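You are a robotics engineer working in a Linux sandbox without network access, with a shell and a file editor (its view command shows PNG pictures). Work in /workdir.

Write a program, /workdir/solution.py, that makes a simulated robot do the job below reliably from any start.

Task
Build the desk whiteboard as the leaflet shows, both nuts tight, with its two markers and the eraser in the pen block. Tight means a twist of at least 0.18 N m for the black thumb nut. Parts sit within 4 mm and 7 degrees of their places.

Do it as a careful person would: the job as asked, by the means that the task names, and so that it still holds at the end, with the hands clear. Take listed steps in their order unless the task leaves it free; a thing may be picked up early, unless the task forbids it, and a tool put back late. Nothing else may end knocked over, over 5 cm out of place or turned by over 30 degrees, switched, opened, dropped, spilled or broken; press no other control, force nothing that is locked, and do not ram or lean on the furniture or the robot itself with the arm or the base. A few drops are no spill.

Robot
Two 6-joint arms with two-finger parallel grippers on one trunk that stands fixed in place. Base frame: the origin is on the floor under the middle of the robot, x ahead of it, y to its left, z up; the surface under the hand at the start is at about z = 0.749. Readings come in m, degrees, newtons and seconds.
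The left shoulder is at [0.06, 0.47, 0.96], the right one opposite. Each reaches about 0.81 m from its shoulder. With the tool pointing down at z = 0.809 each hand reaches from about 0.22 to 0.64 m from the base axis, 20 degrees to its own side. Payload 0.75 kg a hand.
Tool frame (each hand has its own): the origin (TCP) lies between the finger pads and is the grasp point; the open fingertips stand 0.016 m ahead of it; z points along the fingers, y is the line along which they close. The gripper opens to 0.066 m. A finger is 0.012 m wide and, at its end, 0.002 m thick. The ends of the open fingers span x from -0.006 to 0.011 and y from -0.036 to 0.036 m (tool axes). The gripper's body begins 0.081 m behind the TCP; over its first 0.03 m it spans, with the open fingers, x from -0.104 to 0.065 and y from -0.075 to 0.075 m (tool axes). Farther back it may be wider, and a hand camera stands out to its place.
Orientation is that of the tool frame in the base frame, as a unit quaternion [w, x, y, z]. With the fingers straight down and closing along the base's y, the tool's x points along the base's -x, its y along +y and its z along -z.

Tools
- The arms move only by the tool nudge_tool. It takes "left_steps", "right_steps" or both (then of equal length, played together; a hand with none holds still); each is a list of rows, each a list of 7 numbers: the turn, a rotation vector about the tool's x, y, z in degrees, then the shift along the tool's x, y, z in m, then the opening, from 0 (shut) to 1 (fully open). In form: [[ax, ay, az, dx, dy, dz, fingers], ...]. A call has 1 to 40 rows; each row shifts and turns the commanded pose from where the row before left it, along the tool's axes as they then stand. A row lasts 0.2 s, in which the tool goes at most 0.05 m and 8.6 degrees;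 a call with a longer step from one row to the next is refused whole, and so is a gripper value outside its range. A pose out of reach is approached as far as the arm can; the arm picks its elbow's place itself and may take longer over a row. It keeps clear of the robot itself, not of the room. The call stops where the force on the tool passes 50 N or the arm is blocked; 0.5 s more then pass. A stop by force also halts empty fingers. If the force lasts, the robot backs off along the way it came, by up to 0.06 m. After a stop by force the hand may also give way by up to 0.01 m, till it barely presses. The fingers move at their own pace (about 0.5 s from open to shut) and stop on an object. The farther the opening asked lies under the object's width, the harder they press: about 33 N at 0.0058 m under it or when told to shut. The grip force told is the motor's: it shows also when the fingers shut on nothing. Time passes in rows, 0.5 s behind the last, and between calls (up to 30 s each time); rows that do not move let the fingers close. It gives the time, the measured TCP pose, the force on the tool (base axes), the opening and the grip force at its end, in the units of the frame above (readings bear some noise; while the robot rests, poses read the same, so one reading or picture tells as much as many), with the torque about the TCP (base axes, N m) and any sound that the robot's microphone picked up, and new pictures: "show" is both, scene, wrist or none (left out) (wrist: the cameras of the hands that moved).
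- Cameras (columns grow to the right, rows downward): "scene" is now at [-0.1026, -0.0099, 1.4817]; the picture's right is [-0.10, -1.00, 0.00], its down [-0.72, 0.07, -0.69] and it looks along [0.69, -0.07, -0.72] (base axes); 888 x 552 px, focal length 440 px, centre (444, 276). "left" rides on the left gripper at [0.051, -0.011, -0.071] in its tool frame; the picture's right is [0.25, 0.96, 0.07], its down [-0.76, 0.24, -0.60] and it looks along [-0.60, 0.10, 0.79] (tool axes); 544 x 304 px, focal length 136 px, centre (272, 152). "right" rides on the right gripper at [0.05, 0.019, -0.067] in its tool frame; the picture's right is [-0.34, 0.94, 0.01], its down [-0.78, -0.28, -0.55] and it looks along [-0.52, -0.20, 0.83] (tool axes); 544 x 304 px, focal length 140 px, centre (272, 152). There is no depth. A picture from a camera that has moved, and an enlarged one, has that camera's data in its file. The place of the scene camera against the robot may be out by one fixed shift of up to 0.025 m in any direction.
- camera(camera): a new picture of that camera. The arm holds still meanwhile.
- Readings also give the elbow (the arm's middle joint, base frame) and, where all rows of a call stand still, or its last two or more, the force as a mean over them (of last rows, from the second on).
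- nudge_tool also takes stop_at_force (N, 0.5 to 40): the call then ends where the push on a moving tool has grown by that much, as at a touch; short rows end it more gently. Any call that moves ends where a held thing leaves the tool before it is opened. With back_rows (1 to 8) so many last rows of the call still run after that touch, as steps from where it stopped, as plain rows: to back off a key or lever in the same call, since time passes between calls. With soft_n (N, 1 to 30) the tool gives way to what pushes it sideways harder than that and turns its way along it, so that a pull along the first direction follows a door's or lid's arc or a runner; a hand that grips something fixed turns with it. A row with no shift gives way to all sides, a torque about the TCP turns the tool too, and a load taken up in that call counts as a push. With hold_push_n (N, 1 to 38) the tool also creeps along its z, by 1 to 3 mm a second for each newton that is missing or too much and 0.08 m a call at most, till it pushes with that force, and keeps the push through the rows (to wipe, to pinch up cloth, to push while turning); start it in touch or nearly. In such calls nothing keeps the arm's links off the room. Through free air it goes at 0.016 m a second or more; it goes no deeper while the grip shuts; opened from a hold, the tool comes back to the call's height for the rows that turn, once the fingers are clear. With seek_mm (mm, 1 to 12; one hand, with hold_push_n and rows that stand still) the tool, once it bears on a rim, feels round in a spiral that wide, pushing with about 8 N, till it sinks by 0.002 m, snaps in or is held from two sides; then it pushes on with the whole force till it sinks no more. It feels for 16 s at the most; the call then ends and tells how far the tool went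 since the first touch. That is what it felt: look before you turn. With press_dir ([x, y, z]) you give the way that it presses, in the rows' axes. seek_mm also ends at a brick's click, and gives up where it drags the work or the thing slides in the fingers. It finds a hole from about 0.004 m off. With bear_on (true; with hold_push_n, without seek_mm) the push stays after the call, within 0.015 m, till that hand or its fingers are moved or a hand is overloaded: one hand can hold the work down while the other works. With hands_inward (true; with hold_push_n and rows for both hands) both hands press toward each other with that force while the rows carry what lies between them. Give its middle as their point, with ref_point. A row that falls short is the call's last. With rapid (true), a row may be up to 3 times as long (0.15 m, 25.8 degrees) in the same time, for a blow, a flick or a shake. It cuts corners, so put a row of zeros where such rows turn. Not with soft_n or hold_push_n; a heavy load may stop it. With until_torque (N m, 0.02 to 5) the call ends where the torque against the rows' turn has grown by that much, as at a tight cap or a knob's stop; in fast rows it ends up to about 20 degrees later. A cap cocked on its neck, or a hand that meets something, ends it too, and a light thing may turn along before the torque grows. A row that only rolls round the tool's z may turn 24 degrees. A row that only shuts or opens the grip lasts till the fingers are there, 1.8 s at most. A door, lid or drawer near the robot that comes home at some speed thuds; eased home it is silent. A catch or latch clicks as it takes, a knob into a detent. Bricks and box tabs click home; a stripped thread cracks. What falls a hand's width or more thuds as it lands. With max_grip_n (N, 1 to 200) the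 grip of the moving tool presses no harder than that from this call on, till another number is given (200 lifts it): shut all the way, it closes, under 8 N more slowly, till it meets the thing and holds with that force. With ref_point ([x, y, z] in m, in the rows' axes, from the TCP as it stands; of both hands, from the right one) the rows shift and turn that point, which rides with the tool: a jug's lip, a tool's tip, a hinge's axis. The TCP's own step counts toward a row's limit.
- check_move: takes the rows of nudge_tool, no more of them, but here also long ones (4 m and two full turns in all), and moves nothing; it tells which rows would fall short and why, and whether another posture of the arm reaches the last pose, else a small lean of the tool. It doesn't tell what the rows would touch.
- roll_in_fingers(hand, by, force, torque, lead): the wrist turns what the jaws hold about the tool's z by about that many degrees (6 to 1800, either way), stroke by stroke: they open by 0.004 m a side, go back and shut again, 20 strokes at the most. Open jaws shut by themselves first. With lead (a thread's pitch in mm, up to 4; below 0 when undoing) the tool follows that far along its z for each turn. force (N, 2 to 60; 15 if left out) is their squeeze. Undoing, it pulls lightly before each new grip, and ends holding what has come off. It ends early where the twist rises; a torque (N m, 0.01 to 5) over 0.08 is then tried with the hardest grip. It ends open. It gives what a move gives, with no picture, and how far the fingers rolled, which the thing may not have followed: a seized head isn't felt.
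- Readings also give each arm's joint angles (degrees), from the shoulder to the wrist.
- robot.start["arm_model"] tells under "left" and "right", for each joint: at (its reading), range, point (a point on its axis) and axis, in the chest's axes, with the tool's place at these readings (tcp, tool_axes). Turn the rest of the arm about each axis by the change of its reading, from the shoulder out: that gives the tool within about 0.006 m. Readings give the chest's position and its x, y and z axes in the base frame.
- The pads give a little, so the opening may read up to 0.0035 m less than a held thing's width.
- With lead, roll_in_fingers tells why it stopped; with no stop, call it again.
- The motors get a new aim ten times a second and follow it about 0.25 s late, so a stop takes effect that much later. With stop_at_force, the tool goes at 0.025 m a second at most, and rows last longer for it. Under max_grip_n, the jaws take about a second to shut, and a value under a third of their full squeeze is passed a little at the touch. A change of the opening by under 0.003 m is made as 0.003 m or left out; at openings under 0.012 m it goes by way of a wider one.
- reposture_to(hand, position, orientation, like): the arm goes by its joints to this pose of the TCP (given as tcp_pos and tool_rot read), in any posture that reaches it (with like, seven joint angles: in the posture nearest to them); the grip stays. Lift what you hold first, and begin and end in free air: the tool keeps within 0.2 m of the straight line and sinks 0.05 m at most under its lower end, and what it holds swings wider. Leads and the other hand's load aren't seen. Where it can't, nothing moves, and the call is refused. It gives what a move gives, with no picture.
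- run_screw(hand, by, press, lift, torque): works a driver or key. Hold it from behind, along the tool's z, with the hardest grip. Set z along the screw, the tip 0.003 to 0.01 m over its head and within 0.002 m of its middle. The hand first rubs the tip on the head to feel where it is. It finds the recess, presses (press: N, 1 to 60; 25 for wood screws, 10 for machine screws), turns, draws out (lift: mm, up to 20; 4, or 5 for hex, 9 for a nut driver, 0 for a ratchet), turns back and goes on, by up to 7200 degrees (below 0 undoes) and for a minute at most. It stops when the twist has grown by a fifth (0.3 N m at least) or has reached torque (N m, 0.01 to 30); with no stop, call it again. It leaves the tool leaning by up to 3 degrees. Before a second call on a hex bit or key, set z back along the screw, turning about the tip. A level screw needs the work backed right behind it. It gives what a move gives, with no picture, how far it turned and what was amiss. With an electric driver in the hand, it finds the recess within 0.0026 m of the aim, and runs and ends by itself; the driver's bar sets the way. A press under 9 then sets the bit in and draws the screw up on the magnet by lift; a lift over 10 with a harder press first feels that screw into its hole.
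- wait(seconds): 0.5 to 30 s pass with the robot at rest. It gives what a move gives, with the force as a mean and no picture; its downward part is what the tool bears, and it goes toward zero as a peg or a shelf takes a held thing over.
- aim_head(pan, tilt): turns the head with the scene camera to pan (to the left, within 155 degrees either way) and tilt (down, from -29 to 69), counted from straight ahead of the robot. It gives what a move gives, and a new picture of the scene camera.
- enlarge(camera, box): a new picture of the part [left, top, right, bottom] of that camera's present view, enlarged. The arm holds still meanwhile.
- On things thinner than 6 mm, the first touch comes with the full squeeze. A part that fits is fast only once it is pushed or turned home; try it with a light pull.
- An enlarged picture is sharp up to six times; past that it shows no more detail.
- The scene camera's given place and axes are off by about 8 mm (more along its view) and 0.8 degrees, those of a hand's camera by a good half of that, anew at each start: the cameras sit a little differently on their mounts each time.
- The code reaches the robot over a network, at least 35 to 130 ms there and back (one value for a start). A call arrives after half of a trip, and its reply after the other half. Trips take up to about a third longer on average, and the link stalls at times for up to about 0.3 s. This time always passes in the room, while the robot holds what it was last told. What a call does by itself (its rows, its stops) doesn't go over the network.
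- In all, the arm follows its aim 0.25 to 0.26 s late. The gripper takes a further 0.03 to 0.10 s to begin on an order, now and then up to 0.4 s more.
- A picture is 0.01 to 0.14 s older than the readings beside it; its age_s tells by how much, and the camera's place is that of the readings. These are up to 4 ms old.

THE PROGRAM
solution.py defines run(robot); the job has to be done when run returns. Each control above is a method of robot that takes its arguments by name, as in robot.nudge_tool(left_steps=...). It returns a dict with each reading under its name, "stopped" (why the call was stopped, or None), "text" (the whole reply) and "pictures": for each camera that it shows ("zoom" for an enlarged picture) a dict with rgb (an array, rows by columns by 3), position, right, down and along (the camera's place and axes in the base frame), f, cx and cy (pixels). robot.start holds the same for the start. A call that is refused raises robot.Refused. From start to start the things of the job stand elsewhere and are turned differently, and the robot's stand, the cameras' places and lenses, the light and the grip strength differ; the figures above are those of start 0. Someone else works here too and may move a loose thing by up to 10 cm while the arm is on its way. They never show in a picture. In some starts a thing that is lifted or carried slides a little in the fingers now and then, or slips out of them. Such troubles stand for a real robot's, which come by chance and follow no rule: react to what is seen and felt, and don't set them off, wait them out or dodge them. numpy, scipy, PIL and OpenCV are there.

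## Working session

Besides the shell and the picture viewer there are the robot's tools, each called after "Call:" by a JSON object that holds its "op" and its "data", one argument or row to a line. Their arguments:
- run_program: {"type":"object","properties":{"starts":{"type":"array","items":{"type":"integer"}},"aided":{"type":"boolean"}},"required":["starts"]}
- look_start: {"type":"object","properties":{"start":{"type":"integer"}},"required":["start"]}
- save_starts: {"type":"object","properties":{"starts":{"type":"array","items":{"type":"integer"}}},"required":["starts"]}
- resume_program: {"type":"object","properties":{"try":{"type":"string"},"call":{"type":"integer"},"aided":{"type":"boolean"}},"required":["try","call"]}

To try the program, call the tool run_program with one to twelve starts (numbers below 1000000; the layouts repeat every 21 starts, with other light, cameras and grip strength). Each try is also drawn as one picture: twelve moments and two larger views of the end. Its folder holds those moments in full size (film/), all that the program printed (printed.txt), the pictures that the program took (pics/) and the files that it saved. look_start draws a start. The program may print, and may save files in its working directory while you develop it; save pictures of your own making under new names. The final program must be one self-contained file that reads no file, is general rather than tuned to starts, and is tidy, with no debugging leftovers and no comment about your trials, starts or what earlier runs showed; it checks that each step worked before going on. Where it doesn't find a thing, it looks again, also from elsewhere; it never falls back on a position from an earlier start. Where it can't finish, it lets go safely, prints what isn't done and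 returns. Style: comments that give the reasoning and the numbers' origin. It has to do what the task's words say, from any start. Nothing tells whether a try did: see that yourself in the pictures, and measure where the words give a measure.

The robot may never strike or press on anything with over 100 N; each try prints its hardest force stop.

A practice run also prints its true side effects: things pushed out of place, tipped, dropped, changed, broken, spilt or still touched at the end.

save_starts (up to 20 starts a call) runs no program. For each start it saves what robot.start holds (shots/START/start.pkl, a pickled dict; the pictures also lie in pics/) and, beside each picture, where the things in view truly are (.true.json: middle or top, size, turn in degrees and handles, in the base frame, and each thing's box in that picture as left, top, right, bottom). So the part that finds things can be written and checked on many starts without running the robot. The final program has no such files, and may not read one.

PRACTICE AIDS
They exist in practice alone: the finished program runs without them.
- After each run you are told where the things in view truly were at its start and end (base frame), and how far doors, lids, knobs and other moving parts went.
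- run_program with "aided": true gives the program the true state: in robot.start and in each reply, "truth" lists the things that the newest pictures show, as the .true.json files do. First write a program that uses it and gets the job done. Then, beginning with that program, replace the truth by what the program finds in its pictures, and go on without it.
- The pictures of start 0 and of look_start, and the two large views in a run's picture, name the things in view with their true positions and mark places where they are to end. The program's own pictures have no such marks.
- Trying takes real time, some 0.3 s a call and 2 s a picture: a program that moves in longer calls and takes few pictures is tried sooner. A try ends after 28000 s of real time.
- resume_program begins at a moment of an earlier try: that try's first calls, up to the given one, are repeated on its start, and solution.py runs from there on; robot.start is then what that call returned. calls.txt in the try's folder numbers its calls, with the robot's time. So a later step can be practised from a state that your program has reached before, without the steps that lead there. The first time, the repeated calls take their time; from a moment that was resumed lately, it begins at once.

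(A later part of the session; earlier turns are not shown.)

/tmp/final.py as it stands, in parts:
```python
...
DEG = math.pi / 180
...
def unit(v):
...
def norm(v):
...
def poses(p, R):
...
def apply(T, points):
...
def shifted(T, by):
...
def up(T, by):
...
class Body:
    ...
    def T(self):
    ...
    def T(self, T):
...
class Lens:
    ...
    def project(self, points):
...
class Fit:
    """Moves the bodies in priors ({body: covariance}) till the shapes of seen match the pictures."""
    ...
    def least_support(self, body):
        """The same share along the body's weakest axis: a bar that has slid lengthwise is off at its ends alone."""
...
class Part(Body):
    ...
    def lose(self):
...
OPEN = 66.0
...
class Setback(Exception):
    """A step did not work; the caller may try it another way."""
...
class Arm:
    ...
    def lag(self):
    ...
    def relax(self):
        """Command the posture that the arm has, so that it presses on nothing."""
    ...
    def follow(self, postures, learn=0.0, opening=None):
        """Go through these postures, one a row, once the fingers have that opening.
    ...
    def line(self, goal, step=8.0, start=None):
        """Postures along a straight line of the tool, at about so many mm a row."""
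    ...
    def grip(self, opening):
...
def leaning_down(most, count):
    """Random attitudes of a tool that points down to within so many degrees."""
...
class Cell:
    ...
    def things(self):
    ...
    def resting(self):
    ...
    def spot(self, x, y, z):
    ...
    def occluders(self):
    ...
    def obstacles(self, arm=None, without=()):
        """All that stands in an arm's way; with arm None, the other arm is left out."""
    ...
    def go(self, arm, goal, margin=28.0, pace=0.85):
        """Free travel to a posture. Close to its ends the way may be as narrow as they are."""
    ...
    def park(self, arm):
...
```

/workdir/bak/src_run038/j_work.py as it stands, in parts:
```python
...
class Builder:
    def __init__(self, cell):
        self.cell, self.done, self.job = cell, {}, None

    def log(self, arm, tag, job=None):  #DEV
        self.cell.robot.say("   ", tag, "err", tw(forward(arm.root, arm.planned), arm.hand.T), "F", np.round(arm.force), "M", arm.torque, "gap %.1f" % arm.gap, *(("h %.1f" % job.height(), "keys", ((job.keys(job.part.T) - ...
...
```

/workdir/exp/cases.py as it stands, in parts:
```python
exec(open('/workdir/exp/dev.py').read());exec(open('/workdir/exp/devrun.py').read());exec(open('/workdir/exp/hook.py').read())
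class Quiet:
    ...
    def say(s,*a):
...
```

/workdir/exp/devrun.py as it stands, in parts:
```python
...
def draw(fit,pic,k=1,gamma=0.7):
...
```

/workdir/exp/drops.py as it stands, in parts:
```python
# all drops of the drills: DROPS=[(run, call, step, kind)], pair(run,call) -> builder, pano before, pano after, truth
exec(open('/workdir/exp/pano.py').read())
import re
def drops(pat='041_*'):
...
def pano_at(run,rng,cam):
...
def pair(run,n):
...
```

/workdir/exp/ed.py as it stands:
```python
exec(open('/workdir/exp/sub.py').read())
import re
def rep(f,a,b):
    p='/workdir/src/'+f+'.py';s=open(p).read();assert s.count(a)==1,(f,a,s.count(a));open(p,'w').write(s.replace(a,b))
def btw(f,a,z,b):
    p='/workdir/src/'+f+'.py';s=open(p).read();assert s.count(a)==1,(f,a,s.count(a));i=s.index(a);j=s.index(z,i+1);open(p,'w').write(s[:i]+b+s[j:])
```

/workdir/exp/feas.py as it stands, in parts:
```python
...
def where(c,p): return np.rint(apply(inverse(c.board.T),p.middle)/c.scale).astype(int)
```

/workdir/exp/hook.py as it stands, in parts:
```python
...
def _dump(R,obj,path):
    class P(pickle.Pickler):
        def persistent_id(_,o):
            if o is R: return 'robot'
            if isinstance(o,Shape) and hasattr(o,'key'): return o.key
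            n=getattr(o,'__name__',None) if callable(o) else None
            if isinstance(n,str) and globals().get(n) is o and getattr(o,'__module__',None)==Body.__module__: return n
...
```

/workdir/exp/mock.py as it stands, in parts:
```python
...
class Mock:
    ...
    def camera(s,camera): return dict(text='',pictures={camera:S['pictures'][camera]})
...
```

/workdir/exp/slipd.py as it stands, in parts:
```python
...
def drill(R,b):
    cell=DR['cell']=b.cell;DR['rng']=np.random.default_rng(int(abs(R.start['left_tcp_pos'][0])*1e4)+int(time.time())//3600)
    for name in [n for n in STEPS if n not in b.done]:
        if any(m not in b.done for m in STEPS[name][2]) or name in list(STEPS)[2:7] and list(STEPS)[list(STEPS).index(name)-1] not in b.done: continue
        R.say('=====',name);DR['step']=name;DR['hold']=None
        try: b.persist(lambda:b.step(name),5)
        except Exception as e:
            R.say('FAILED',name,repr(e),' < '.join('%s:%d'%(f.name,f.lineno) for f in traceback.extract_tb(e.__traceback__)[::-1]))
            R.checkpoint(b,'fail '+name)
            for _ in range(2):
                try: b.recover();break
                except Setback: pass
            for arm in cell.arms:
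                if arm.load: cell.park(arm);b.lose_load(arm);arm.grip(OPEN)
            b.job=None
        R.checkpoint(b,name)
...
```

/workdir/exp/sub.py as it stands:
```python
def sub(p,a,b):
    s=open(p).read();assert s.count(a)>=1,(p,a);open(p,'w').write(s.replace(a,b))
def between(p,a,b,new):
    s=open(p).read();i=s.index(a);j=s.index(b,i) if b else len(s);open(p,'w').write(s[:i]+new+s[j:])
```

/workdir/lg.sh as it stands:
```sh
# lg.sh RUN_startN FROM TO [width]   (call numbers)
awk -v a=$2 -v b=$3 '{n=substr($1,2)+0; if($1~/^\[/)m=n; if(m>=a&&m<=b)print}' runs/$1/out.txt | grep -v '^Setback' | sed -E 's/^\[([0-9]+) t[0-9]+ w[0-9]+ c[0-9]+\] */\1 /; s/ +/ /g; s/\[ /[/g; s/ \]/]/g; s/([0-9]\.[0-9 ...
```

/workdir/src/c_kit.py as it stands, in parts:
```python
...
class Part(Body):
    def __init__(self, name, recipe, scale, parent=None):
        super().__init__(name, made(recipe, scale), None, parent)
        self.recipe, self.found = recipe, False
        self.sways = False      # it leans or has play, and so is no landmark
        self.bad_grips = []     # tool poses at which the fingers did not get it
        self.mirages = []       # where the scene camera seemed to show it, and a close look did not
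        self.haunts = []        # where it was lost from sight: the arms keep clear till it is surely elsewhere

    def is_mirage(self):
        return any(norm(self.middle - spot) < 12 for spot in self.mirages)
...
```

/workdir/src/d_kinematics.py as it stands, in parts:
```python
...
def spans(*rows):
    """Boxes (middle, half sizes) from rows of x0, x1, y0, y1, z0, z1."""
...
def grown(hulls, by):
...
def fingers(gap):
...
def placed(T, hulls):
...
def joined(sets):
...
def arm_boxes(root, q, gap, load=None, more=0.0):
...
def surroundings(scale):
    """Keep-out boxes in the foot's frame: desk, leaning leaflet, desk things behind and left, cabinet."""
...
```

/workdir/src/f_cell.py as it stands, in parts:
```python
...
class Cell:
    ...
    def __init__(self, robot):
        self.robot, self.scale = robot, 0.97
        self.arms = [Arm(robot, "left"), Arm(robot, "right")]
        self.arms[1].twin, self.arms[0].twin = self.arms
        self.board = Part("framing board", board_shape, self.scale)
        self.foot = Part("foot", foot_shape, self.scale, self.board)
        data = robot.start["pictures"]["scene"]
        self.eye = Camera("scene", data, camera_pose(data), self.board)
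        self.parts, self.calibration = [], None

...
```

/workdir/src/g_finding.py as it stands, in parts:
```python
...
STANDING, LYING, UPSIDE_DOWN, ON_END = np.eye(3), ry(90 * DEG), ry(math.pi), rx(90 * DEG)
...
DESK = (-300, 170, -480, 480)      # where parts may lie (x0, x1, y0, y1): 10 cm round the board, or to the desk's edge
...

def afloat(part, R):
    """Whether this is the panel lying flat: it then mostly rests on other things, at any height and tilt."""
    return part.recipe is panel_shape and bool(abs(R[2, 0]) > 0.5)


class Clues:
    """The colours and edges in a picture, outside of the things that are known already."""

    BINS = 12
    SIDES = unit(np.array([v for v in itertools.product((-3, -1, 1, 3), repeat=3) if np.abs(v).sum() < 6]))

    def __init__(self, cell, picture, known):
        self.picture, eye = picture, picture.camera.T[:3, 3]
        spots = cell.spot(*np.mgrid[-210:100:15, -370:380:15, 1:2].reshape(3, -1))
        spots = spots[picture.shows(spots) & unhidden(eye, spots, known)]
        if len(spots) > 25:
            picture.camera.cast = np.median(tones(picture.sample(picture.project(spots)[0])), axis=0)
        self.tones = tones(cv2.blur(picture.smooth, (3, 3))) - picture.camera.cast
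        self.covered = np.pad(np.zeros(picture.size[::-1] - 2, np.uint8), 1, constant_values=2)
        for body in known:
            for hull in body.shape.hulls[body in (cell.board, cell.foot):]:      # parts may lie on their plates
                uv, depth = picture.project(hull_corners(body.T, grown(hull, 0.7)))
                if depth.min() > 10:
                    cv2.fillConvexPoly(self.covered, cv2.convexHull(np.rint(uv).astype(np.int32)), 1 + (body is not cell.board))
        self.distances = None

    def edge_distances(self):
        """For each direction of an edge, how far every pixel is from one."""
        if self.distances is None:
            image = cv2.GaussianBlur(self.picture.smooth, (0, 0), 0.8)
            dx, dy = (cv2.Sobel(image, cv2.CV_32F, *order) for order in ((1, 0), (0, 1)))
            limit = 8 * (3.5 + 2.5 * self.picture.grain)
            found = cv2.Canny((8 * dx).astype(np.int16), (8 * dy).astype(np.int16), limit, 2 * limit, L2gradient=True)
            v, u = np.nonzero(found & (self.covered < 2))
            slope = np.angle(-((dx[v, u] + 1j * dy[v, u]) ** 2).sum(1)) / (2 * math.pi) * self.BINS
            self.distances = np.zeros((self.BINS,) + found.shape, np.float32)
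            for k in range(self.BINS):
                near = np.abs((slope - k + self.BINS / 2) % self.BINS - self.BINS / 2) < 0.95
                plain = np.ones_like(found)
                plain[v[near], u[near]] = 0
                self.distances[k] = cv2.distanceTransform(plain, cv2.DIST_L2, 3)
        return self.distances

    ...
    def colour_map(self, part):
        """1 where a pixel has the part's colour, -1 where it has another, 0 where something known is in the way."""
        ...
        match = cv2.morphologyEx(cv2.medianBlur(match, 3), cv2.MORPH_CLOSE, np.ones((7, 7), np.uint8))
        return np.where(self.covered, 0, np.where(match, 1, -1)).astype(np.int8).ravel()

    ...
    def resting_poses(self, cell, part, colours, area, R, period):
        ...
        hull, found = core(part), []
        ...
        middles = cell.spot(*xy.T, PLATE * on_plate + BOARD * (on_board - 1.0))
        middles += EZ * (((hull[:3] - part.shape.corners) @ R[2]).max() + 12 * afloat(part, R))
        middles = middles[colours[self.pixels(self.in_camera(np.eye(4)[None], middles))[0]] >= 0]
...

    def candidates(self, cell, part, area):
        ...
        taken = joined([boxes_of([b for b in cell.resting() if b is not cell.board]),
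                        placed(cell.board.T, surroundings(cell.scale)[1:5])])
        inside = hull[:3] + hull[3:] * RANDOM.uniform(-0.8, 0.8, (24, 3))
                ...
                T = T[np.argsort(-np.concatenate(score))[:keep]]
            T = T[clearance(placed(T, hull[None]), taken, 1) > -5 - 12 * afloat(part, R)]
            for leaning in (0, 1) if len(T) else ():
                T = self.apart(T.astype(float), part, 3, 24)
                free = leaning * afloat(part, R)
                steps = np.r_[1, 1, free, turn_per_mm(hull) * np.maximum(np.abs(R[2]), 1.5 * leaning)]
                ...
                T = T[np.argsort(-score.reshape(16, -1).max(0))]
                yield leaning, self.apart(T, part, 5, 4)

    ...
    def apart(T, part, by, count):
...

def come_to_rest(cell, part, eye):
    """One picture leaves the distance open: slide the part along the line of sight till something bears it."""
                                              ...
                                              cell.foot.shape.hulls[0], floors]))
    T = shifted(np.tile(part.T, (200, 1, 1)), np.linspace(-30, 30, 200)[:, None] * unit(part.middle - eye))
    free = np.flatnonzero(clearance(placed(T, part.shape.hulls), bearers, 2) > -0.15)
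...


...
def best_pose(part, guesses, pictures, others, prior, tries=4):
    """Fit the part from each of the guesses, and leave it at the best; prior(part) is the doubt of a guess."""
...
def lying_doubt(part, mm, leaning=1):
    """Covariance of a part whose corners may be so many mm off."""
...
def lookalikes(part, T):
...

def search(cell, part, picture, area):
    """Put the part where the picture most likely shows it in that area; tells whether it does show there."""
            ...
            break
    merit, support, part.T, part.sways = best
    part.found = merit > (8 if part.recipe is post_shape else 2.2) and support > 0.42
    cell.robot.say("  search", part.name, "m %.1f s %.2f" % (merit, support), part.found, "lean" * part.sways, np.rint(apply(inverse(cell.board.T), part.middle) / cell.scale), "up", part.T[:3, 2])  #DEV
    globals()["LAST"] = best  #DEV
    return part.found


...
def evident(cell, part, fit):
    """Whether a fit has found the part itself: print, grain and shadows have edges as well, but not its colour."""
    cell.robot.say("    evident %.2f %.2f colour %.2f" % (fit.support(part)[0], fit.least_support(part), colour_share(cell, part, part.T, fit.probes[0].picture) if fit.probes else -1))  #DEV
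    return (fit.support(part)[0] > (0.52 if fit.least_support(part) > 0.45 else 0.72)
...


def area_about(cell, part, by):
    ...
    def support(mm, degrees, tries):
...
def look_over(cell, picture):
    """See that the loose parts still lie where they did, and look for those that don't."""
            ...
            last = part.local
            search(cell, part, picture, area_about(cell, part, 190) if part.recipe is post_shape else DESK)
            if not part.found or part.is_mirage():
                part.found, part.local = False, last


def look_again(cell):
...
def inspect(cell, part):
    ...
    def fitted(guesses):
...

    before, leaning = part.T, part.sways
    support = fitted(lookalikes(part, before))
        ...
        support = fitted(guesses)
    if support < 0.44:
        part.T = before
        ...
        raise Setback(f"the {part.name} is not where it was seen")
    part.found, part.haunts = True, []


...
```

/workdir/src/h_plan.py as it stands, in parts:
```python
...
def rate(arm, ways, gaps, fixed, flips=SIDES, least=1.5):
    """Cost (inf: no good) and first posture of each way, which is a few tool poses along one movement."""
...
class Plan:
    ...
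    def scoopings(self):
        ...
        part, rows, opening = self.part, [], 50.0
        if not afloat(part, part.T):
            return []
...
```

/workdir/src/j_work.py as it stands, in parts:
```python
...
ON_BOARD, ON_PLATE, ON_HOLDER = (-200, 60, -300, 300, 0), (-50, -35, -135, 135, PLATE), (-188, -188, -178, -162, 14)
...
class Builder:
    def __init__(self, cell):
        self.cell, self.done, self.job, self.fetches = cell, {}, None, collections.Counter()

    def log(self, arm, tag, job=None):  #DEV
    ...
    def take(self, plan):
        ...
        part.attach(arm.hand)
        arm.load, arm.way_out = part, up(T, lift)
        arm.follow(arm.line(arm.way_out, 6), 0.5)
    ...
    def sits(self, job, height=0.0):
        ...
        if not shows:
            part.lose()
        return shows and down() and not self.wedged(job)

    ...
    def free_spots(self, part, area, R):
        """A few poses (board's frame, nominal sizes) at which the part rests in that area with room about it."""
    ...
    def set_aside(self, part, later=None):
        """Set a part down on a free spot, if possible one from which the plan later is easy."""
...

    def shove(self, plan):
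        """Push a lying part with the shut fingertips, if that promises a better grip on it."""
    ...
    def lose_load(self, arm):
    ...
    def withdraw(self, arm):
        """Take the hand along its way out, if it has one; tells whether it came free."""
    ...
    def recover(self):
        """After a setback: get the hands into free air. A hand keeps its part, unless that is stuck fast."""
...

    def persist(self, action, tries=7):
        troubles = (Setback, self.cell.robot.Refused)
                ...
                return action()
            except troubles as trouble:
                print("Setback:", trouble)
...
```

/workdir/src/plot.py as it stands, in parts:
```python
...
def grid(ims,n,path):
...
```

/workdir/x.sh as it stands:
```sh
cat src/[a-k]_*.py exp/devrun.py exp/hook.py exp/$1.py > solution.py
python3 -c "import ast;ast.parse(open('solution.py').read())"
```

```bash
cd /workdir; python3 - <<'E'
exec(open('/workdir/exp/ed.py').read())
rep('c_kit',"""the arms keep clear till it is surely elsewhere
""","""the arms keep clear till it is surely elsewhere
        self.backdrop = None    # a panorama from before it last moved
""")
rep('f_cell',"self.parts, self.calibration = [], None","self.parts, self.calibration, self.panorama = [], None, None")
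btw('g_finding','def afloat(part, R):','class Clues:','''def lies_flat(part, R):
    """Whether this is the panel, fallen over."""
    return part.recipe is panel_shape and bool(abs(R[2, 0]) > 0.5)


def changes(picture, backdrop):
    """Where a panorama differs from an earlier one by more than their grain."""
    earlier = np.roll(backdrop.rgb, round(picture.centre[1] - backdrop.centre[1]), 0)
    change = np.abs(cv2.blur(np.log((picture.rgb + 8) / (earlier + 8)), (5, 5))).max(2)
    changed = cv2.medianBlur((change > 0.015 + 2.5 * np.median(change)).astype(np.uint8), 5)
    return cv2.morphologyEx(changed, cv2.MORPH_CLOSE, np.ones((9, 9), np.uint8))


''')
btw('g_finding','class Clues:','        spots = cell.spot(*np.mgrid[-210','''class Clues:
    """The colours and edges in a picture, outside of the things that are known already.

    With a backdrop they are those of a fallen part instead: wherever the picture has changed, also on top of things."""

    BINS = 12
    SIDES = unit(np.array([v for v in itertools.product((-3, -1, 1, 3), repeat=3) if np.abs(v).sum() < 6]))

    def __init__(self, cell, picture, known, backdrop=None):
        self.picture, self.fallen, eye = picture, bool(backdrop), picture.camera.T[:3, 3]
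''')
rep('g_finding',"""        self.distances = None

    def edge_distances""","""        self.fresh = changes(picture, backdrop) if backdrop else np.ones_like(self.covered)
        self.distances = None

    def edge_distances""")
rep('g_finding',"v, u = np.nonzero(found & (self.covered < 2))","v, u = np.nonzero(found & (self.covered < 2) & cv2.dilate(self.fresh, np.ones((5, 5), np.uint8)))")
rep('g_finding',"np.where(match, 1, -1))","np.where(match & self.fresh, 1, -1))")
rep('g_finding',"+ 12 * afloat(part, R))","+ 12 * self.fallen)")
rep('g_finding',"> -5 - 12 * afloat(part, R)]","> -5 - 12 * self.fallen]")
rep('g_finding',"free = leaning * afloat(part, R)","free = leaning * self.fallen")
btw('g_finding','def come_to_rest','    T = shifted(np.tile(part.T, (200','''def come_to_rest(cell, part, eye, heap):
    """One picture leaves the distance open: slide the part along the line of sight till something bears it.

    That may be a thing of the heap; these count a little smaller, as the part may as well lie close beside them."""
    floors = cell.scale * spans((-200, -105, 335, 365, 0, 4), (-195, -181, -210, -130, 0, 5))      # of the holders
    floors = np.vstack([surroundings(cell.scale)[0], cell.board.shape.hulls[[0, 5, 6]], cell.foot.shape.hulls[0], floors])
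    bearers = joined([placed(cell.board.T, floors)] + [placed(body.T, grown(body.shape.hulls, -2)) for body in heap])
''')
btw('g_finding','def search(cell','    merit, support, part.T, part.sways = best','''def search(cell, part, picture, area, backdrop=None):
    """Put the part where the picture most likely shows it in that area; tells whether it does show there."""
    def candidates():
        for leaning, guesses in Clues(cell, picture, known).candidates(cell, part, area):
            yield leaning, guesses, []
        if backdrop:
            heap = [body for body in cell.resting() if body.name != part.name]
            for leaning, guesses in Clues(cell, picture, [b for b in known if b not in heap], backdrop).candidates(cell, part, DESK):
                yield leaning, guesses, heap

    part.found = False
    known, eye = cell.occluders(), picture.camera.T[:3, 3]
    best = 0, 0, part.T, True
    for leaning, guesses, heap in candidates():
        guesses = [T for guess in guesses for T in lookalikes(part, guess)]
        best_pose(part, guesses, [picture], known, lambda p: lying_doubt(p, 1.5, leaning))
        if heap:
            come_to_rest(cell, part, eye, heap)
        merit, fit = best_pose(part, lookalikes(part, part.T), [picture], known, lambda p: lying_doubt(p, 2.5, leaning), 8)
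        come_to_rest(cell, part, eye, heap)
        merit *= 1 - 0.2 * leaning       # the freedom to lean would improve any fit a little
        globals().get("TRACE", []).append((leaning, bool(heap), round(merit, 1), round(fit.support()[0], 2), np.rint(part.middle)))  #DEV
        best = max(best, (merit, fit.least_support(part), part.T, bool(leaning or heap)), key=lambda found: found[0])
        if fit.support()[0] > 0.72 and merit > 6:
            break
''')
rep('g_finding',"""                part.lose()
                cell.robot.say("  gone\"""","""                part.lose()
                part.backdrop = part.backdrop or cell.panorama
                cell.robot.say("  gone\"""")
rep('g_finding',"if part.recipe is post_shape else DESK)\n","if part.recipe is post_shape else DESK, part.backdrop)\n")
rep('g_finding',"""                part.found, part.local = False, last
""","""                part.found, part.local = False, last
    cell.panorama = picture
""")
rep('g_finding',"    part.found, part.haunts = True, []\n","    part.found, part.haunts, part.backdrop = True, [], cell.panorama\n")
rep('h_plan',"if not afloat(part, part.T):","if not lies_flat(part, part.T):")
E
grep -n afloat src/*.py
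python3 - <<'E'
s=open('/workdir/exp/hook.py').read()
s=s.replace("            if o is R: return 'robot'\n","            if o is R: return 'robot'\n            if isinstance(o,Picture): return '_NONE'\n")
s+="_NONE=None;Part.backdrop=None;Cell.panorama=None\n"
open('/workdir/exp/hook.py','w').write(s)
E
head -12 exp/cases.py | cut -c1-200
cat > exp/r6.py <<'E'
# search after each drill drop: python3 exp/r6.py kinds [pattern]
exec(open('/workdir/exp/drops.py').read())
from plot import grid
R0=Quiet();ims=[];TRACE=[]
for run,n,st,kind in drops(*sys.argv[2:3]):
    if kind.split()[-1] not in sys.argv[1].split(','): continue
    b,part,A,B,tt=pair(run,n);cell=b.cell
    if tt and tt[0]['centre'][2]>.95: continue
    part.backdrop=cell.panorama=A
    for p in cell.parts:
        if not p.found and p is not part: p.parent=None
    TRACE.clear();t0=time.time();look_over(cell,B);t1=time.time()
    fit=Fit([B],[part],cell.occluders(),{},tries=1,spacing=4)
    c=np.array(tt[0]['centre'])*1e3 if tt else part.middle
    print(run[9:],n,kind,part.found,'err',np.rint(part.middle-c) if tt else '-','tilt %.0f/%s'%(math.acos(np.clip(part.T[2,2],-1,1))/DEG,tt and tt[0]['tilt']),'%.2f %.2f'%(fit.support()[0],fit.least_support(part)),'%.0fs'%(t1-t0),' '.join('%s%s%.0f'%('H'*t[1],'l'*t[0],t[2]) for t in TRACE),flush=True)
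    im=np.pad(draw(fit,B),((300,300),(300,300),(0,0)));u,v=np.clip(B.project(c)[0].astype(int),0,B.size)+300;im=cv2.resize(im[v-190:v+190,u-190:u+190],(300,300),interpolation=cv2.INTER_AREA)
    cv2.putText(im,'%s/%d'%(run[9:],n),(5,20),0,.6,(255,0,0),2);ims.append(im)
grid(ims,6,'/workdir/v/p_%s.png'%sys.argv[1][:4])
E
sh x.sh full; OMP_NUM_THREADS=1 python3 exp/r6.py post
```

```text
exec(open('/workdir/exp/dev.py').read());exec(open('/workdir/exp/devrun.py').read());exec(open('/workdir/exp/hook.py').read())
class Quiet:
    tag='';verbose=False
    def say(s,*a):
        if s.verbose: print(*a)
    def fitlog(s,tag,fit,pics,text='',big=0):
        s.fit=fit
        if s.verbose: print(tag,'%.2f %d'%fit.support(),text)
_F={}
def case(path):
    path=glob.glob('/workdir/runs/'+path)[0] if path[0]!='/' else path
    d=path.split('/case/')[0]
101 176 post True err - tilt 0/[] 0.71 0.68 2s 37 l30
102 173 post True err [ 4. -2. -2.] tilt 98/98 0.81 0.68 7s 8 l10 7 l15 H-4 Hl2 H6 Hl21
102 258 post True err [ 1. -1.  1.] tilt 90/91 0.80 0.68 8s 20 2 l4 -0 l3 H-14 Hl-1 H32
106 165 post True err [ 6. -6.  1.] tilt 90/93 0.66 0.39 7s -4 l-3 2 l10 H-6 Hl6 H27
118 224 post True err [-9.  1. -0.] tilt 94/93 0.72 0.54 8s -3 l10 12 l10 H-4 Hl-7 H27 Hl28
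125 189 post True err [-3. -1. -2.] tilt 90/92 0.64 0.41 9s 10 l10 H12 Hl10 -1 l0 4 l4 H-0 Hl10 H26
133 112 post True err [ 6. -3.  1.] tilt 90/90 0.77 0.63 6s -7 l0 H-7 Hl3 H16
86 110 post True err [5. 3. 2.] tilt 96/96 0.65 0.46 9s 53 19 15 l20 2 l1 18 l33
86 261 post True err [6. 4. 3.] tilt 90/92 0.62 0.30 8s -3 l3 14 l11 H-14 Hl3 H24
90 171 post True err [-4. -1. -1.] tilt 90/91 0.63 0.57 9s -11 l-4 10 l9 H-20 Hl0 H15 Hl12
96 111 post True err - tilt 0/[] 0.85 0.78 2s 45
```

```bash
cd /workdir; python3 - <<'E'
exec(open('/workdir/exp/ed.py').read())
rep('g_finding',"""            for leaning, guesses in Clues(cell, picture, [b for b in known if b not in heap], backdrop).candidates(cell, part, DESK):
                yield leaning, guesses, heap
""","""            clues = Clues(cell, picture, [body for body in known if body not in heap], backdrop)
            yield from ((1, guesses, heap) for leaning, guesses in clues.candidates(cell, part, DESK) if leaning)
""")
btw('g_finding',"    before, leaning = part.T, part.sways","    if support < 0.44:","""    def depths(camera, steps):
        # Lying higher or lower on other things, it would look the same from that camera.
        return [shifted(part.T, by * unit(camera.T[:3, 3] - part.middle)) for by in steps]

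    before, leaning, guesses = part.T, part.sways, depths(cell.eye, (-22, -11, 11))
    support = fitted(lookalikes(part, before))
    if leaning or support < 0.55:
        guesses, area = guesses + [part.T], area_about(cell, part, 40)
        for picture in pictures[:2]:
            if search(cell, part, picture, area):
                guesses += depths(picture.camera, (0, 11, 22, 33))
        fitted(guesses)
        support = fitted(lookalikes(part, part.T))
""")
s=open('/workdir/exp/r5.py').read()
s=s.replace("exp/pano.py","exp/drops.py").replace("    t0=time.time();look_over","    n=int(glob.glob('/workdir/runs/039_start%d/state_drop%d_*'%(s,k))[0].split('_')[-1][:-4]);part.backdrop=cell.panorama=pano_at('039_start%d'%s,range(n-1,0,-1),cell.eye)[0]\n    t0=time.time();look_over")
open('/workdir/exp/r5.py','w').write(s)
E
export OMP_NUM_THREADS=1; (python3 exp/r5.py > /tmp/r5.txt 2>&1; python3 exp/r6.py post,rail,cork,bar > /tmp/r6a.txt 2>&1) & python3 exp/r6.py sign,nut,block,eraser,marker > /tmp/r6b.txt 2>&1; wait; awk '{printf "%s/%s %s %s %s; ",$1,$2,$3,$(NF-2),$(NF-1)}' /tmp/r5.txt; echo; cat /tmp/r6a.txt /tmp/r6b.txt | tr -s ' ' | cut -c1-110
```

```text
125/0 True 0.26 0.15; 125/1 True 0.80 0.68; 125/2 True 0.41 0.28; 42/0 True 0.77 0.62; 43/0 True 0.46 0.40; 43/1 True 0.27 0.18; 43/2 True 0.82 0.67; 44/0 True 0.23 0.15; 44/1 True 0.74 0.60; 44/2 True 0.80 0.69; 45/0 True 0.17 0.11; 45/1 True 0.21 0.18; 45/2 True 0.59 0.47; 47/0 True 0.76 0.60; 47/1 True 0.59 0.36; 47/2 True 0.59 0.57; 48/0 True 0.73 0.67; 49/0 True 0.60 0.48; 49/1 True 0.74 0.61; 49/2 True 0.38 0.29; 50/0 True 0.62 0.57; 50/1 True 0.70 0.58; 
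101 176 post True err - tilt 0/[] 0.71 0.68 2s 37 l30
101 342 rail True err [ 2. 6. -0.] tilt 0/0 0.79 0.68 3s 19 12 l18
101 478 cork True err [ 20. -1. -14.] tilt 90/90 0.70 0.63 2s 8 l3 10 l9
101 756 bar True err [ 4. 6. -0.] tilt 90/90 0.80 0.57 2s 8 l10 29
102 173 post True err [ 7. -4. -9.] tilt 93/98 0.69 0.44 5s -5 l6 11 l11
102 258 post True err [ 2. -1. -1.] tilt 92/91 0.79 0.69 9s 19 7 l6 -0 l-0 Hl-1 Hl24
106 165 post True err [ 7. -5. -1.] tilt 92/93 0.81 0.71 7s -2 l1 10 l10 Hl-0 Hl26
118 224 post True err [ 117. -134. -22.] tilt 90/93 0.48 0.13 4s -2 l10 13
125 189 post True err [-4. -1. -1.] tilt 91/92 0.84 0.79 8s 10 l10 Hl6 2 l2 4 l4 Hl22 Hl27
133 112 post True err [ 6. -1. 3.] tilt 89/90 0.80 0.66 5s -2 l-5 Hl-0 Hl15
86 110 post True err [5. 3. 2.] tilt 96/96 0.68 0.49 8s 53 19 15 l20 -8 l-4 18 l32
86 261 post True err [-15. 20. 15.] tilt 86/92 0.69 0.58 6s -2 l3 14 l12 Hl3 Hl25
86 564 cork True err [10. 3. 2.] tilt 90/90 0.85 0.77 2s -3 l3 22 11
86 724 rail True err - tilt 0/[] 0.79 0.57 1s 20
90 171 post True err [-2. 0. -2.] tilt 91/91 0.72 0.68 6s -11 l-9 11 l8 Hl-3 Hl26
96 111 post True err - tilt 0/[] 0.85 0.77 1s 45
101 874 sign True err [ 6. 7. -1.] tilt 90/90 0.75 0.72 2s 3 l6 11
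101 1017 nut True err [ 6. 7. -1.] tilt 0/0 0.59 0.53 3s 4 l3 2 l2 Hl3 Hl3
101 1108 nut True err [ 9. 7. -0.] tilt 180/180 0.80 0.75 1s 7
101 1239 block True err [3. 6. 0.] tilt 3/3 0.76 0.74 2s 37 l38
101 1369 eraser True err [ 7. 8. -1.] tilt 0/0 0.68 0.65 1s 13 l10
101 1454 blue marker True err [0. 6. 2.] tilt 96/96 0.80 0.70 1s -6 l1 8 l12
101 1544 red marker True err [2. 6. 0.] tilt 90/90 0.75 0.68 1s -6 l2 11
102 519 block True err [ 0. -2. 1.] tilt 0/0 0.78 0.71 2s 44
102 610 eraser False err [176. 29. 848.] tilt 2/180 0.19 0.18 1s 
102 913 blue marker True err [ 0. -1. 0.] tilt 90/90 0.81 0.74 2s -4 l2 13 10
102 993 red marker True err [ 1. -1. 0.] tilt 90/90 0.77 0.65 2s 4 l2 8 19
106 415 block True err - tilt 0/[] 0.79 0.67 2s 49
106 793 eraser True err [ 1. -7. 1.] tilt 0/0 0.80 0.75 1s 22
106 930 blue marker True err - tilt 0/[] 0.96 0.75 1s 14
106 1020 red marker True err - tilt 0/[] 0.94 0.73 1s 13
118 529 block True err [-9. 1. -1.] tilt 0/0 0.78 0.74 2s 55
118 628 eraser True err [-9. 1. -1.] tilt 90/90 0.73 0.59 1s 14
118 762 blue marker True err - tilt 0/[] 0.90 0.71 1s 14
118 848 red marker True err [-12. -3. 7.] tilt 90/96 0.72 0.67 1s -3 l-1 12
125 322 block True err [-4. -2. -1.] tilt 0/0 0.82 0.78 2s 44
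125 413 eraser True err [-3. -1. -1.] tilt 0/0 0.84 0.72 1s 16
125 824 red marker True err [-4. -1. -1.] tilt 0/1 0.74 0.69 1s 10
86 1021 sign True err [8. 2. 2.] tilt 90/90 0.86 0.79 2s 6 l7 18
86 1143 nut True err - tilt 0/[] 0.83 0.74 1s 11
86 1270 nut True err [9. 4. 1.] tilt 0/0 0.87 0.73 1s 11
86 1367 block True err [8. 1. 2.] tilt 0/0 0.76 0.69 2s 48bash: 29169 Killed                     python3 exp/r6.py sign,nut,block,eraser,marker > /tmp/r6b.txt 2>&1
```

```bash
cd /workdir; python3 - <<'E'
exec(open('/workdir/exp/ed.py').read())
btw('g_finding','def changes(picture, backdrop):','class Clues:','''class Backdrop:
    """A panorama that is kept to compare later ones with."""

    def __init__(self, picture):
        self.rgb, self.row = picture.rgb.astype(np.uint8), picture.centre[1]

    def changes(self, picture):
        """Where that one differs by more than the grain, which the median measures."""
        earlier = np.roll(self.rgb, round(picture.centre[1] - self.row), 0).astype(np.float32)
        change = np.abs(cv2.blur(np.log((picture.rgb + 8) / (earlier + 8)), (5, 5))).max(2)
        changed = cv2.medianBlur((change > 0.015 + 2.5 * np.median(change)).astype(np.uint8), 5)
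        return cv2.morphologyEx(changed, cv2.MORPH_CLOSE, np.ones((9, 9), np.uint8))


''')
rep('g_finding',"changes(picture, backdrop) if","backdrop.changes(picture) if")
rep('g_finding',"    cell.panorama = picture\n","    cell.backdrop = Backdrop(picture)\n")
rep('g_finding',"part.backdrop or cell.panorama","part.backdrop or cell.backdrop")
rep('g_finding',"True, [], cell.panorama","True, [], cell.backdrop")
rep('f_cell',"self.calibration, self.panorama","self.calibration, self.backdrop")
btw('g_finding','def search(cell','    part.found = merit >','''def best_match(cell, part, clues, area, heap):
    """Of the poses that these clues suggest, the one that fits best: (merit, support, pose, whether it leans)."""
    best, picture, known = (0, 0, part.T, True), clues.picture, cell.occluders()
    for leaning, guesses in clues.candidates(cell, part, area):
        guesses = [T for guess in guesses for T in lookalikes(part, guess)]
        best_pose(part, guesses, [picture], known, lambda p: lying_doubt(p, 1.5, leaning))
        if clues.fallen:
            come_to_rest(cell, part, picture.camera.T[:3, 3], heap)
        merit, fit = best_pose(part, lookalikes(part, part.T), [picture], known, lambda p: lying_doubt(p, 2.5, leaning), 8)
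        come_to_rest(cell, part, picture.camera.T[:3, 3], heap if clues.fallen or part.T[2, 2] < 0.6 else [])
        merit *= 1 - 0.2 * leaning       # the freedom to lean would improve any fit a little
        globals().get("TRACE", []).append((leaning, clues.fallen, round(merit, 1), round(fit.support()[0], 2), np.rint(part.middle)))  #DEV
        best = max(best, (merit, fit.least_support(part), part.T, bool(leaning)), key=lambda match: match[0])
        if fit.support()[0] > 0.72 and merit > 6:
            break
    return best


def search(cell, part, picture, area, backdrop=None):
    """Put the part where the picture most likely shows it in that area; tells whether it does show there."""
    part.found = False
    known, heap = cell.occluders(), [body for body in cell.resting() if backdrop and body.name != part.name]
    matches = [best_match(cell, part, Clues(cell, picture, known), area, heap)]
    if backdrop:
        clues = Clues(cell, picture, [body for body in known if body not in heap], backdrop)
        matches.append(best_match(cell, part, clues, DESK, heap))
    merit, support, part.T, part.sways = max(matches, key=lambda match: match[0])
''')
rep('g_finding',"""    globals()["LAST"] = best  #DEV\n""","")
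rep('g_finding',"                yield leaning, self.apart(T, part, 5, 4)","                if leaning or not self.fallen:\n                    yield leaning, self.apart(T, part, 5, 4)")
rep('g_finding',"(-22, -11, 11))","(-22, -11, 11, 22, 33))")
rep('g_finding',"""placed(cell.board.T, surroundings(cell.scale)[1:5])])""","""placed(cell.board.T, surroundings(cell.scale)[1:5]),
                        *(arm_boxes(arm.root, arm.q, arm.gap, None, 10) for arm in cell.arms)])""")
rep('g_finding',"""        except Setback:
            continue
    for arm""","""        except Setback:
            part.found = False
    for arm""")
s=open('/workdir/exp/hook.py').read()
s=s.replace("isinstance(o,Picture)","isinstance(o,Backdrop)").replace("Cell.panorama=None","Cell.backdrop=None")
open('/workdir/exp/hook.py','w').write(s)
s=open('/workdir/exp/r5.py').read()
s=s.replace("cell.panorama=pano_at('039_start%d'%s,range(n-1,0,-1),cell.eye)[0]","cell.backdrop=Backdrop(pano_at('039_start%d'%s,range(n-1,0,-1),cell.eye)[0])")
open('/workdir/exp/r5.py','w').write(s)
s=open('/workdir/exp/r6.py').read()
s=s.replace("cell.panorama=A","cell.backdrop=Backdrop(A)")
open('/workdir/exp/r6.py','w').write(s)
E
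sed -n '/^def placed/,/^def route/p' src/d_kinematics.py; grep -n -A14 'def surroundings' src/*.py | cut -d- -f3- | cut -c1-150
```

```text
def placed(T, hulls):
    R = np.broadcast_to(T[..., None, :3, :3], T.shape[:-2] + (len(hulls), 3, 3))
    return T[..., None, :3, 3] + hulls[:, :3] @ np.swapaxes(T[..., :3, :3], -1, -2), R, hulls[:, 3:]


def joined(sets):
    return tuple(np.concatenate([s[k] for s in sets], axis) for k, axis in enumerate((-2, -3, -2)))


def boxes_of(bodies):
    return joined([placed(b.T, b.shape.hulls) for b in bodies])


def sight_lines(eye, points, half):
    """Boxes along the lines of sight to these points, from 30 to 500 mm before each."""
    along = unit(eye - points)
    across = unit(np.cross(along, EY))
    return points + 265 * along, np.stack([across, np.cross(along, across), along], -1), 0 * points + (half, half, 235)


def hand_boxes(tool, gap, more=0.0):
    # The far parts of the hand and arm are known less well than the fingertips, so they count as bigger.
    half = np.asarray(gap)[..., None] / 2 * tool[..., :3, 1]
    return joined([placed(shifted(tool, side * half), grown(FINGERS[side], more)) for side in SIDES]
                  + [placed(tool, grown(PALM, 2 + more))])


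def arm_boxes(root, q, gap, load=None, more=0.0):
    *frames, tool = links(root, q)
    sets = [placed(T, grown(hulls, 8 + more)) for T, hulls in zip(frames[1:], ARM_HULLS[1:])]
    sets.append(hand_boxes(tool, gap, more))
    if load:
        sets.append(placed(tool @ load.local, load.shape.hulls))
    return joined(sets)


def box_gaps(a, b):
    """Distances of pairs of boxes along the axis that parts them best (below 0: they overlap)."""
    (ca, Ra, ha), (cb, Rb, hb) = a, b
    R = np.swapaxes(Ra, 1, 2) @ Rb
    t = np.einsum("nji,nj->ni", Ra, cb - ca)
    A = np.abs(R)
    gap = np.full(len(t), -np.inf)
    for faces in (np.abs(t) - ha - np.einsum("nik,nk->ni", A, hb),
                  np.abs(np.einsum("nik,ni->nk", R, t)) - hb - np.einsum("nik,ni->nk", A, ha)):
        gap = np.maximum(gap, np.linalg.norm(np.maximum(faces, 0), axis=1) + np.minimum(faces.max(1), 0))
    i, j = [1, 2, 0], [2, 0, 1]
    edges = (np.abs(t[:, j, None] * R[:, i] - t[:, i, None] * R[:, j]) - ha[:, i, None] * A[:, j]
             - ha[:, j, None] * A[:, i] - hb[:, None, i] * A[:, :, j] - hb[:, None, j] * A[:, :, i])
    sine = np.sqrt(np.maximum(1 - R * R, 1e-9))
    return np.maximum(gap, np.where(sine > 0.02, edges / sine, -np.inf).max((1, 2)))


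def clearance(moving, fixed, enough=30.0):
    """For each of the n sets of moving boxes, its distance from the fixed ones, up to enough."""
    middles, axes, halves = moving
    middles, axes = middles.reshape(-1, len(halves), 3), axes.reshape(-1, len(halves), 3, 3)
    radius = np.linalg.norm(halves, axis=1)
    result = np.full(len(middles), float(enough))
    turn = fixed[1].transpose(1, 0, 2).reshape(3, -1).astype(np.float32)
    origin = np.einsum("mji,mj->mi", fixed[1], fixed[0]).astype(np.float32)
    for first in range(0, len(middles), 100):
        chunk = middles[first:first + 100].astype(np.float32)
        out = np.abs((chunk @ turn).reshape(chunk.shape[:2] + (-1, 3)) - origin) - fixed[2].astype(np.float32)
        np.maximum(out, 0, out=out)
        n, k, m = np.nonzero(np.einsum("nkmi,nkmi->nkm", out, out) < ((radius + enough) ** 2)[:, None])
        n += first
        if len(n):
            np.minimum.at(result, n, box_gaps((middles[n, k], axes[n, k], halves[k]), [part[m] for part in fixed]))
    return result


def own_room(q, load=None):
    """Distance of the gripper's body and its load from the arm's own forearm and upper arm."""
    upper, fore, rolled, _, tool = links(np.eye(4), q)
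    room = 30.0
    for frame, hulls in ((upper, ARM_HULLS[0]), (fore, ARM_HULLS[1]), (rolled, grown(ARM_HULLS[2], -12))):
        T = inverse(frame) @ tool
        sets = [placed(T, PALM[[0, 2, 3]])] + ([placed(T @ load.local, grown(load.shape.hulls, 8))] if load else [])
        room = np.minimum(room, clearance(joined(sets), placed(np.eye(4), hulls)))
    return room


def surroundings(scale):
    """Keep-out boxes in the foot's frame: desk, leaning leaflet, desk things behind and left, cabinet."""
    return spans((-600, 900, -900, 1200, -200, -BOARD * scale), (135, 500, -150, 360, -10, 25),
                 (150, 500, -150, 360, 0, 70), (175, 500, -150, 360, 0, 140), (215, 500, -150, 360, 0, 280),
                 (260, 600, -900, 1200, 0, 170), (-300, 600, 440, 1200, -10, 30), (-250, 600, -1200, -510, -10, 130),
                 (470, 600, -1200, 1200, 0, 900))


# The robot's own deck, the turrets of the arms and the mast of the head (base frame).
TRUNK = spans((-300, 182, -650, 650, 740, 838), (-40, 150, 385, 555, 830, 990), (-40, 150, -555, -385, 830, 990),
              (-300, 0, -120, 120, 830, 1600))


def route(start, goal, free, exits, tries=250):
src/d_kinematics.py:193:def surroundings(scale):
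    """Keep-out boxes in the foot's frame: desk, leaning leaflet, desk things behind and left, cabinet."""
    return spans((-600, 900, -900, 1200, -200, -BOARD * scale), (135, 500, -150, 360, -10, 25),
                 (150, 500, -150, 360, 0, 70), (175, 500, -150, 360, 0, 140), (215, 500, -150, 360, 0, 280),
                 (260, 600, -900, 1200, 0, 170), (-300, 600, 440, 1200, -10, 30), (-250, 600, -1200, -510, -10, 130),
                 (470, 600, -1200, 1200, 0, 900))


# The robot's own deck, the turrets of the arms and the mast of the head (base frame).
TRUNK = spans((-300, 182, -650, 650, 740, 838), (-40, 150, 385, 555, 830, 990), (-40, 150, -555, -385, 830, 990),
              (-300, 0, -120, 120, 830, 1600))


def route(start, goal, free, exits, tries=250):
    """Joint-space corners from start to goal, or None.
```

```bash
cd /workdir; python3 - <<'E'
exec(open('/workdir/exp/ed.py').read())
rep('j_work',"""    def shove(self, plan):""",'''    def unload(self, arm):
        """Set a part down by feel, when it is not known how it sits in the fingers."""
        cell, part = self.cell, arm.load
        spots = [cell.spot(*apply(place, part.shape.middle)[:2], 35) for place in self.free_spots(part, ON_BOARD, LYING)]
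        spots.append(cell.spot(-140, 0, 60))
        low = poses(np.repeat(spots, 40, 0), leaning_down(25, 40 * len(spots)))
        reach = norm(part.shape.high - part.shape.low)
        cost, q = rate(arm, np.stack([up(low, reach), up(low, reach / 2), low], 1), OPEN, cell.obstacles())
        if cost.min() == np.inf:
            raise Setback(f"there is no room to set the {part.name} down")
        cell.park(arm.twin)
        cell.go(arm, q[cost.argmin()])
        for height in np.linspace(reach, 0, 2 + int(reach / 12)):
            if arm.lag() < 6:
                arm.follow(arm.line(up(low[cost.argmin()], height), 5))
        self.log(arm, "unload")  #DEV
        self.lose_load(arm)
        arm.relax()
        arm.grip(OPEN)
        self.withdraw(arm)

    def shove(self, plan):''')
btw('j_work',"    def persist(self, action","            except troubles","""    def persist(self, action, tries=10):
        troubles = (Setback, self.cell.robot.Refused)
        for n in range(tries):
            try:
                if n:
                    self.recover()
                    self.change_grip()
                return action()
""")
rep('j_work',"""    def persist(self, action""",'''    def change_grip(self):
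        """What has failed twice since it was taken up is set down, to be taken anew."""
        self.failures += 1
        for arm in self.cell.arms:
            if arm.load and self.failures > 1 and not (self.failures < 4 and self.set_aside(arm.load)):
                self.unload(arm)

    def persist(self, action''')
rep('j_work',"self.cell, self.done, self.job, self.fetches = cell, {}, None, collections.Counter()","""self.cell, self.done, self.job = cell, {}, None
        self.failures = 0                       # setbacks since a part was last taken up
        self.fetches = collections.Counter()    # tries at fetching each part from behind the foot""")
rep('j_work',"arm.load, arm.way_out = part, up(T, lift)","arm.load, arm.way_out, self.failures = part, up(T, lift), 0")
E
for d in runs/041_*; do awk -v d=${d:14} '/=====/{st=$6" "$7} /SETBACK/&&!/left the tool/&&st!~/post/{sub(/ [a-z_]*:[0-9]* <.*/,""); print d, st": "$1,$6,$7,$8,$9,$10,$11,$12,$13,$14,$15,$16,$17}' $d/out.txt; done | grep -v '^133\|^96'; sh lg.sh 041_start106 425 760 160 | grep 'plan\|aside\|shove \|SETB\|hand over\|build\|seated \[' | head -20
```

```text
102 eraser : [680 the eraser is not to be found     
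102 eraser : [750 the eraser is not to be found     
102 eraser : [818 the eraser is not to be found     
102 eraser : [881 the eraser is not to be found     
106 block : [599 the block does not go in      
125 blue marker: [688 the blue marker does not go in     
86 sign : [983 the sign is not where it was seen    
86 eraser : [1596 the eraser does not go in      
90 red marker: [745 the red marker is not where it was seen   
90 red marker: [820 the red marker is not to be found    
90 red marker: [877 the red marker is not to be found    
90 red marker: [936 the red marker is not to be found    
95 eraser : [316 the eraser is no longer where it was    
95 blue marker: [513 the blue marker is not to be found    
435 plan block direct inf take 1.1 build [6.7 1.8] best 13.7 left [-0. 51.6 16.9] z [0. 0.2 -0.9] y [-1. 0. -0.] span 34
435 plan block direct inf take 1.1 build [6.7 1.8] best 13.6 left [-0. 51.6 16.9] z [0. 0.2 -0.9] y [-1. 0. -0.] span 34
454 build left inf end [0. 0.] [0. 0. 0. 0. 0. 0.]
454 hand over [-0. -77.1 27.1] z [0. 0.7 -0.7] y [-1. 0. 0.] [[-60.0, 17.0, 69.0, 24.0, 80.0, -158.0], [53.0, 6.0, 74.0, 1.0, 63.0, -51.0]]
473 build right 1.3 end [0. 0.] [26. 46. 73. 53. 51. -93.]
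599 SETBACK the block does not go in lower:2632 < insert:2648 < bring:2768 < build_in:2884 < step:2903 < <lambda>:3183 < persist:2986
603 aside block 9.2 [0. 0. 1. -191.4 27.2 0.]
603 build right inf end [0. 0.] [0. 0. 0. 0. 0. 0.]
603 hand over [0. 34.9 27.1] z [-0. -0.7 -0.7] y [1. 0. -0.] [[44.0, 30.0, 62.0, 43.0, 74.0, -44.0], [-26.0, 13.0, 86.0, -49.0, 82.0, 64.0]]
624 build left 1.3 end [0. 0.] [-37. 46. 80. -55. 57. 111.]
659 plan block direct 3.7 take 1.1 build [6.5 1.8] best 3.7 right [-0. 0. 16.9] z [0. 0.5 -0.8] y [1. 0. 0.] span 34
659 plan block direct 3.7 take 1.1 build [6.5 1.8] best 3.7 right [-0. 0. 16.9] z [0. 0.5 -0.8] y [1. 0. 0.] span 34
671 build right 2.4 end [0. 0.] [36. 59. 41. 26. 64. 121.]
760 seated [-0.2 0.1 0.1 -0.0 0.0 -0.0] h 0.2 sup 0 least 1.00
```

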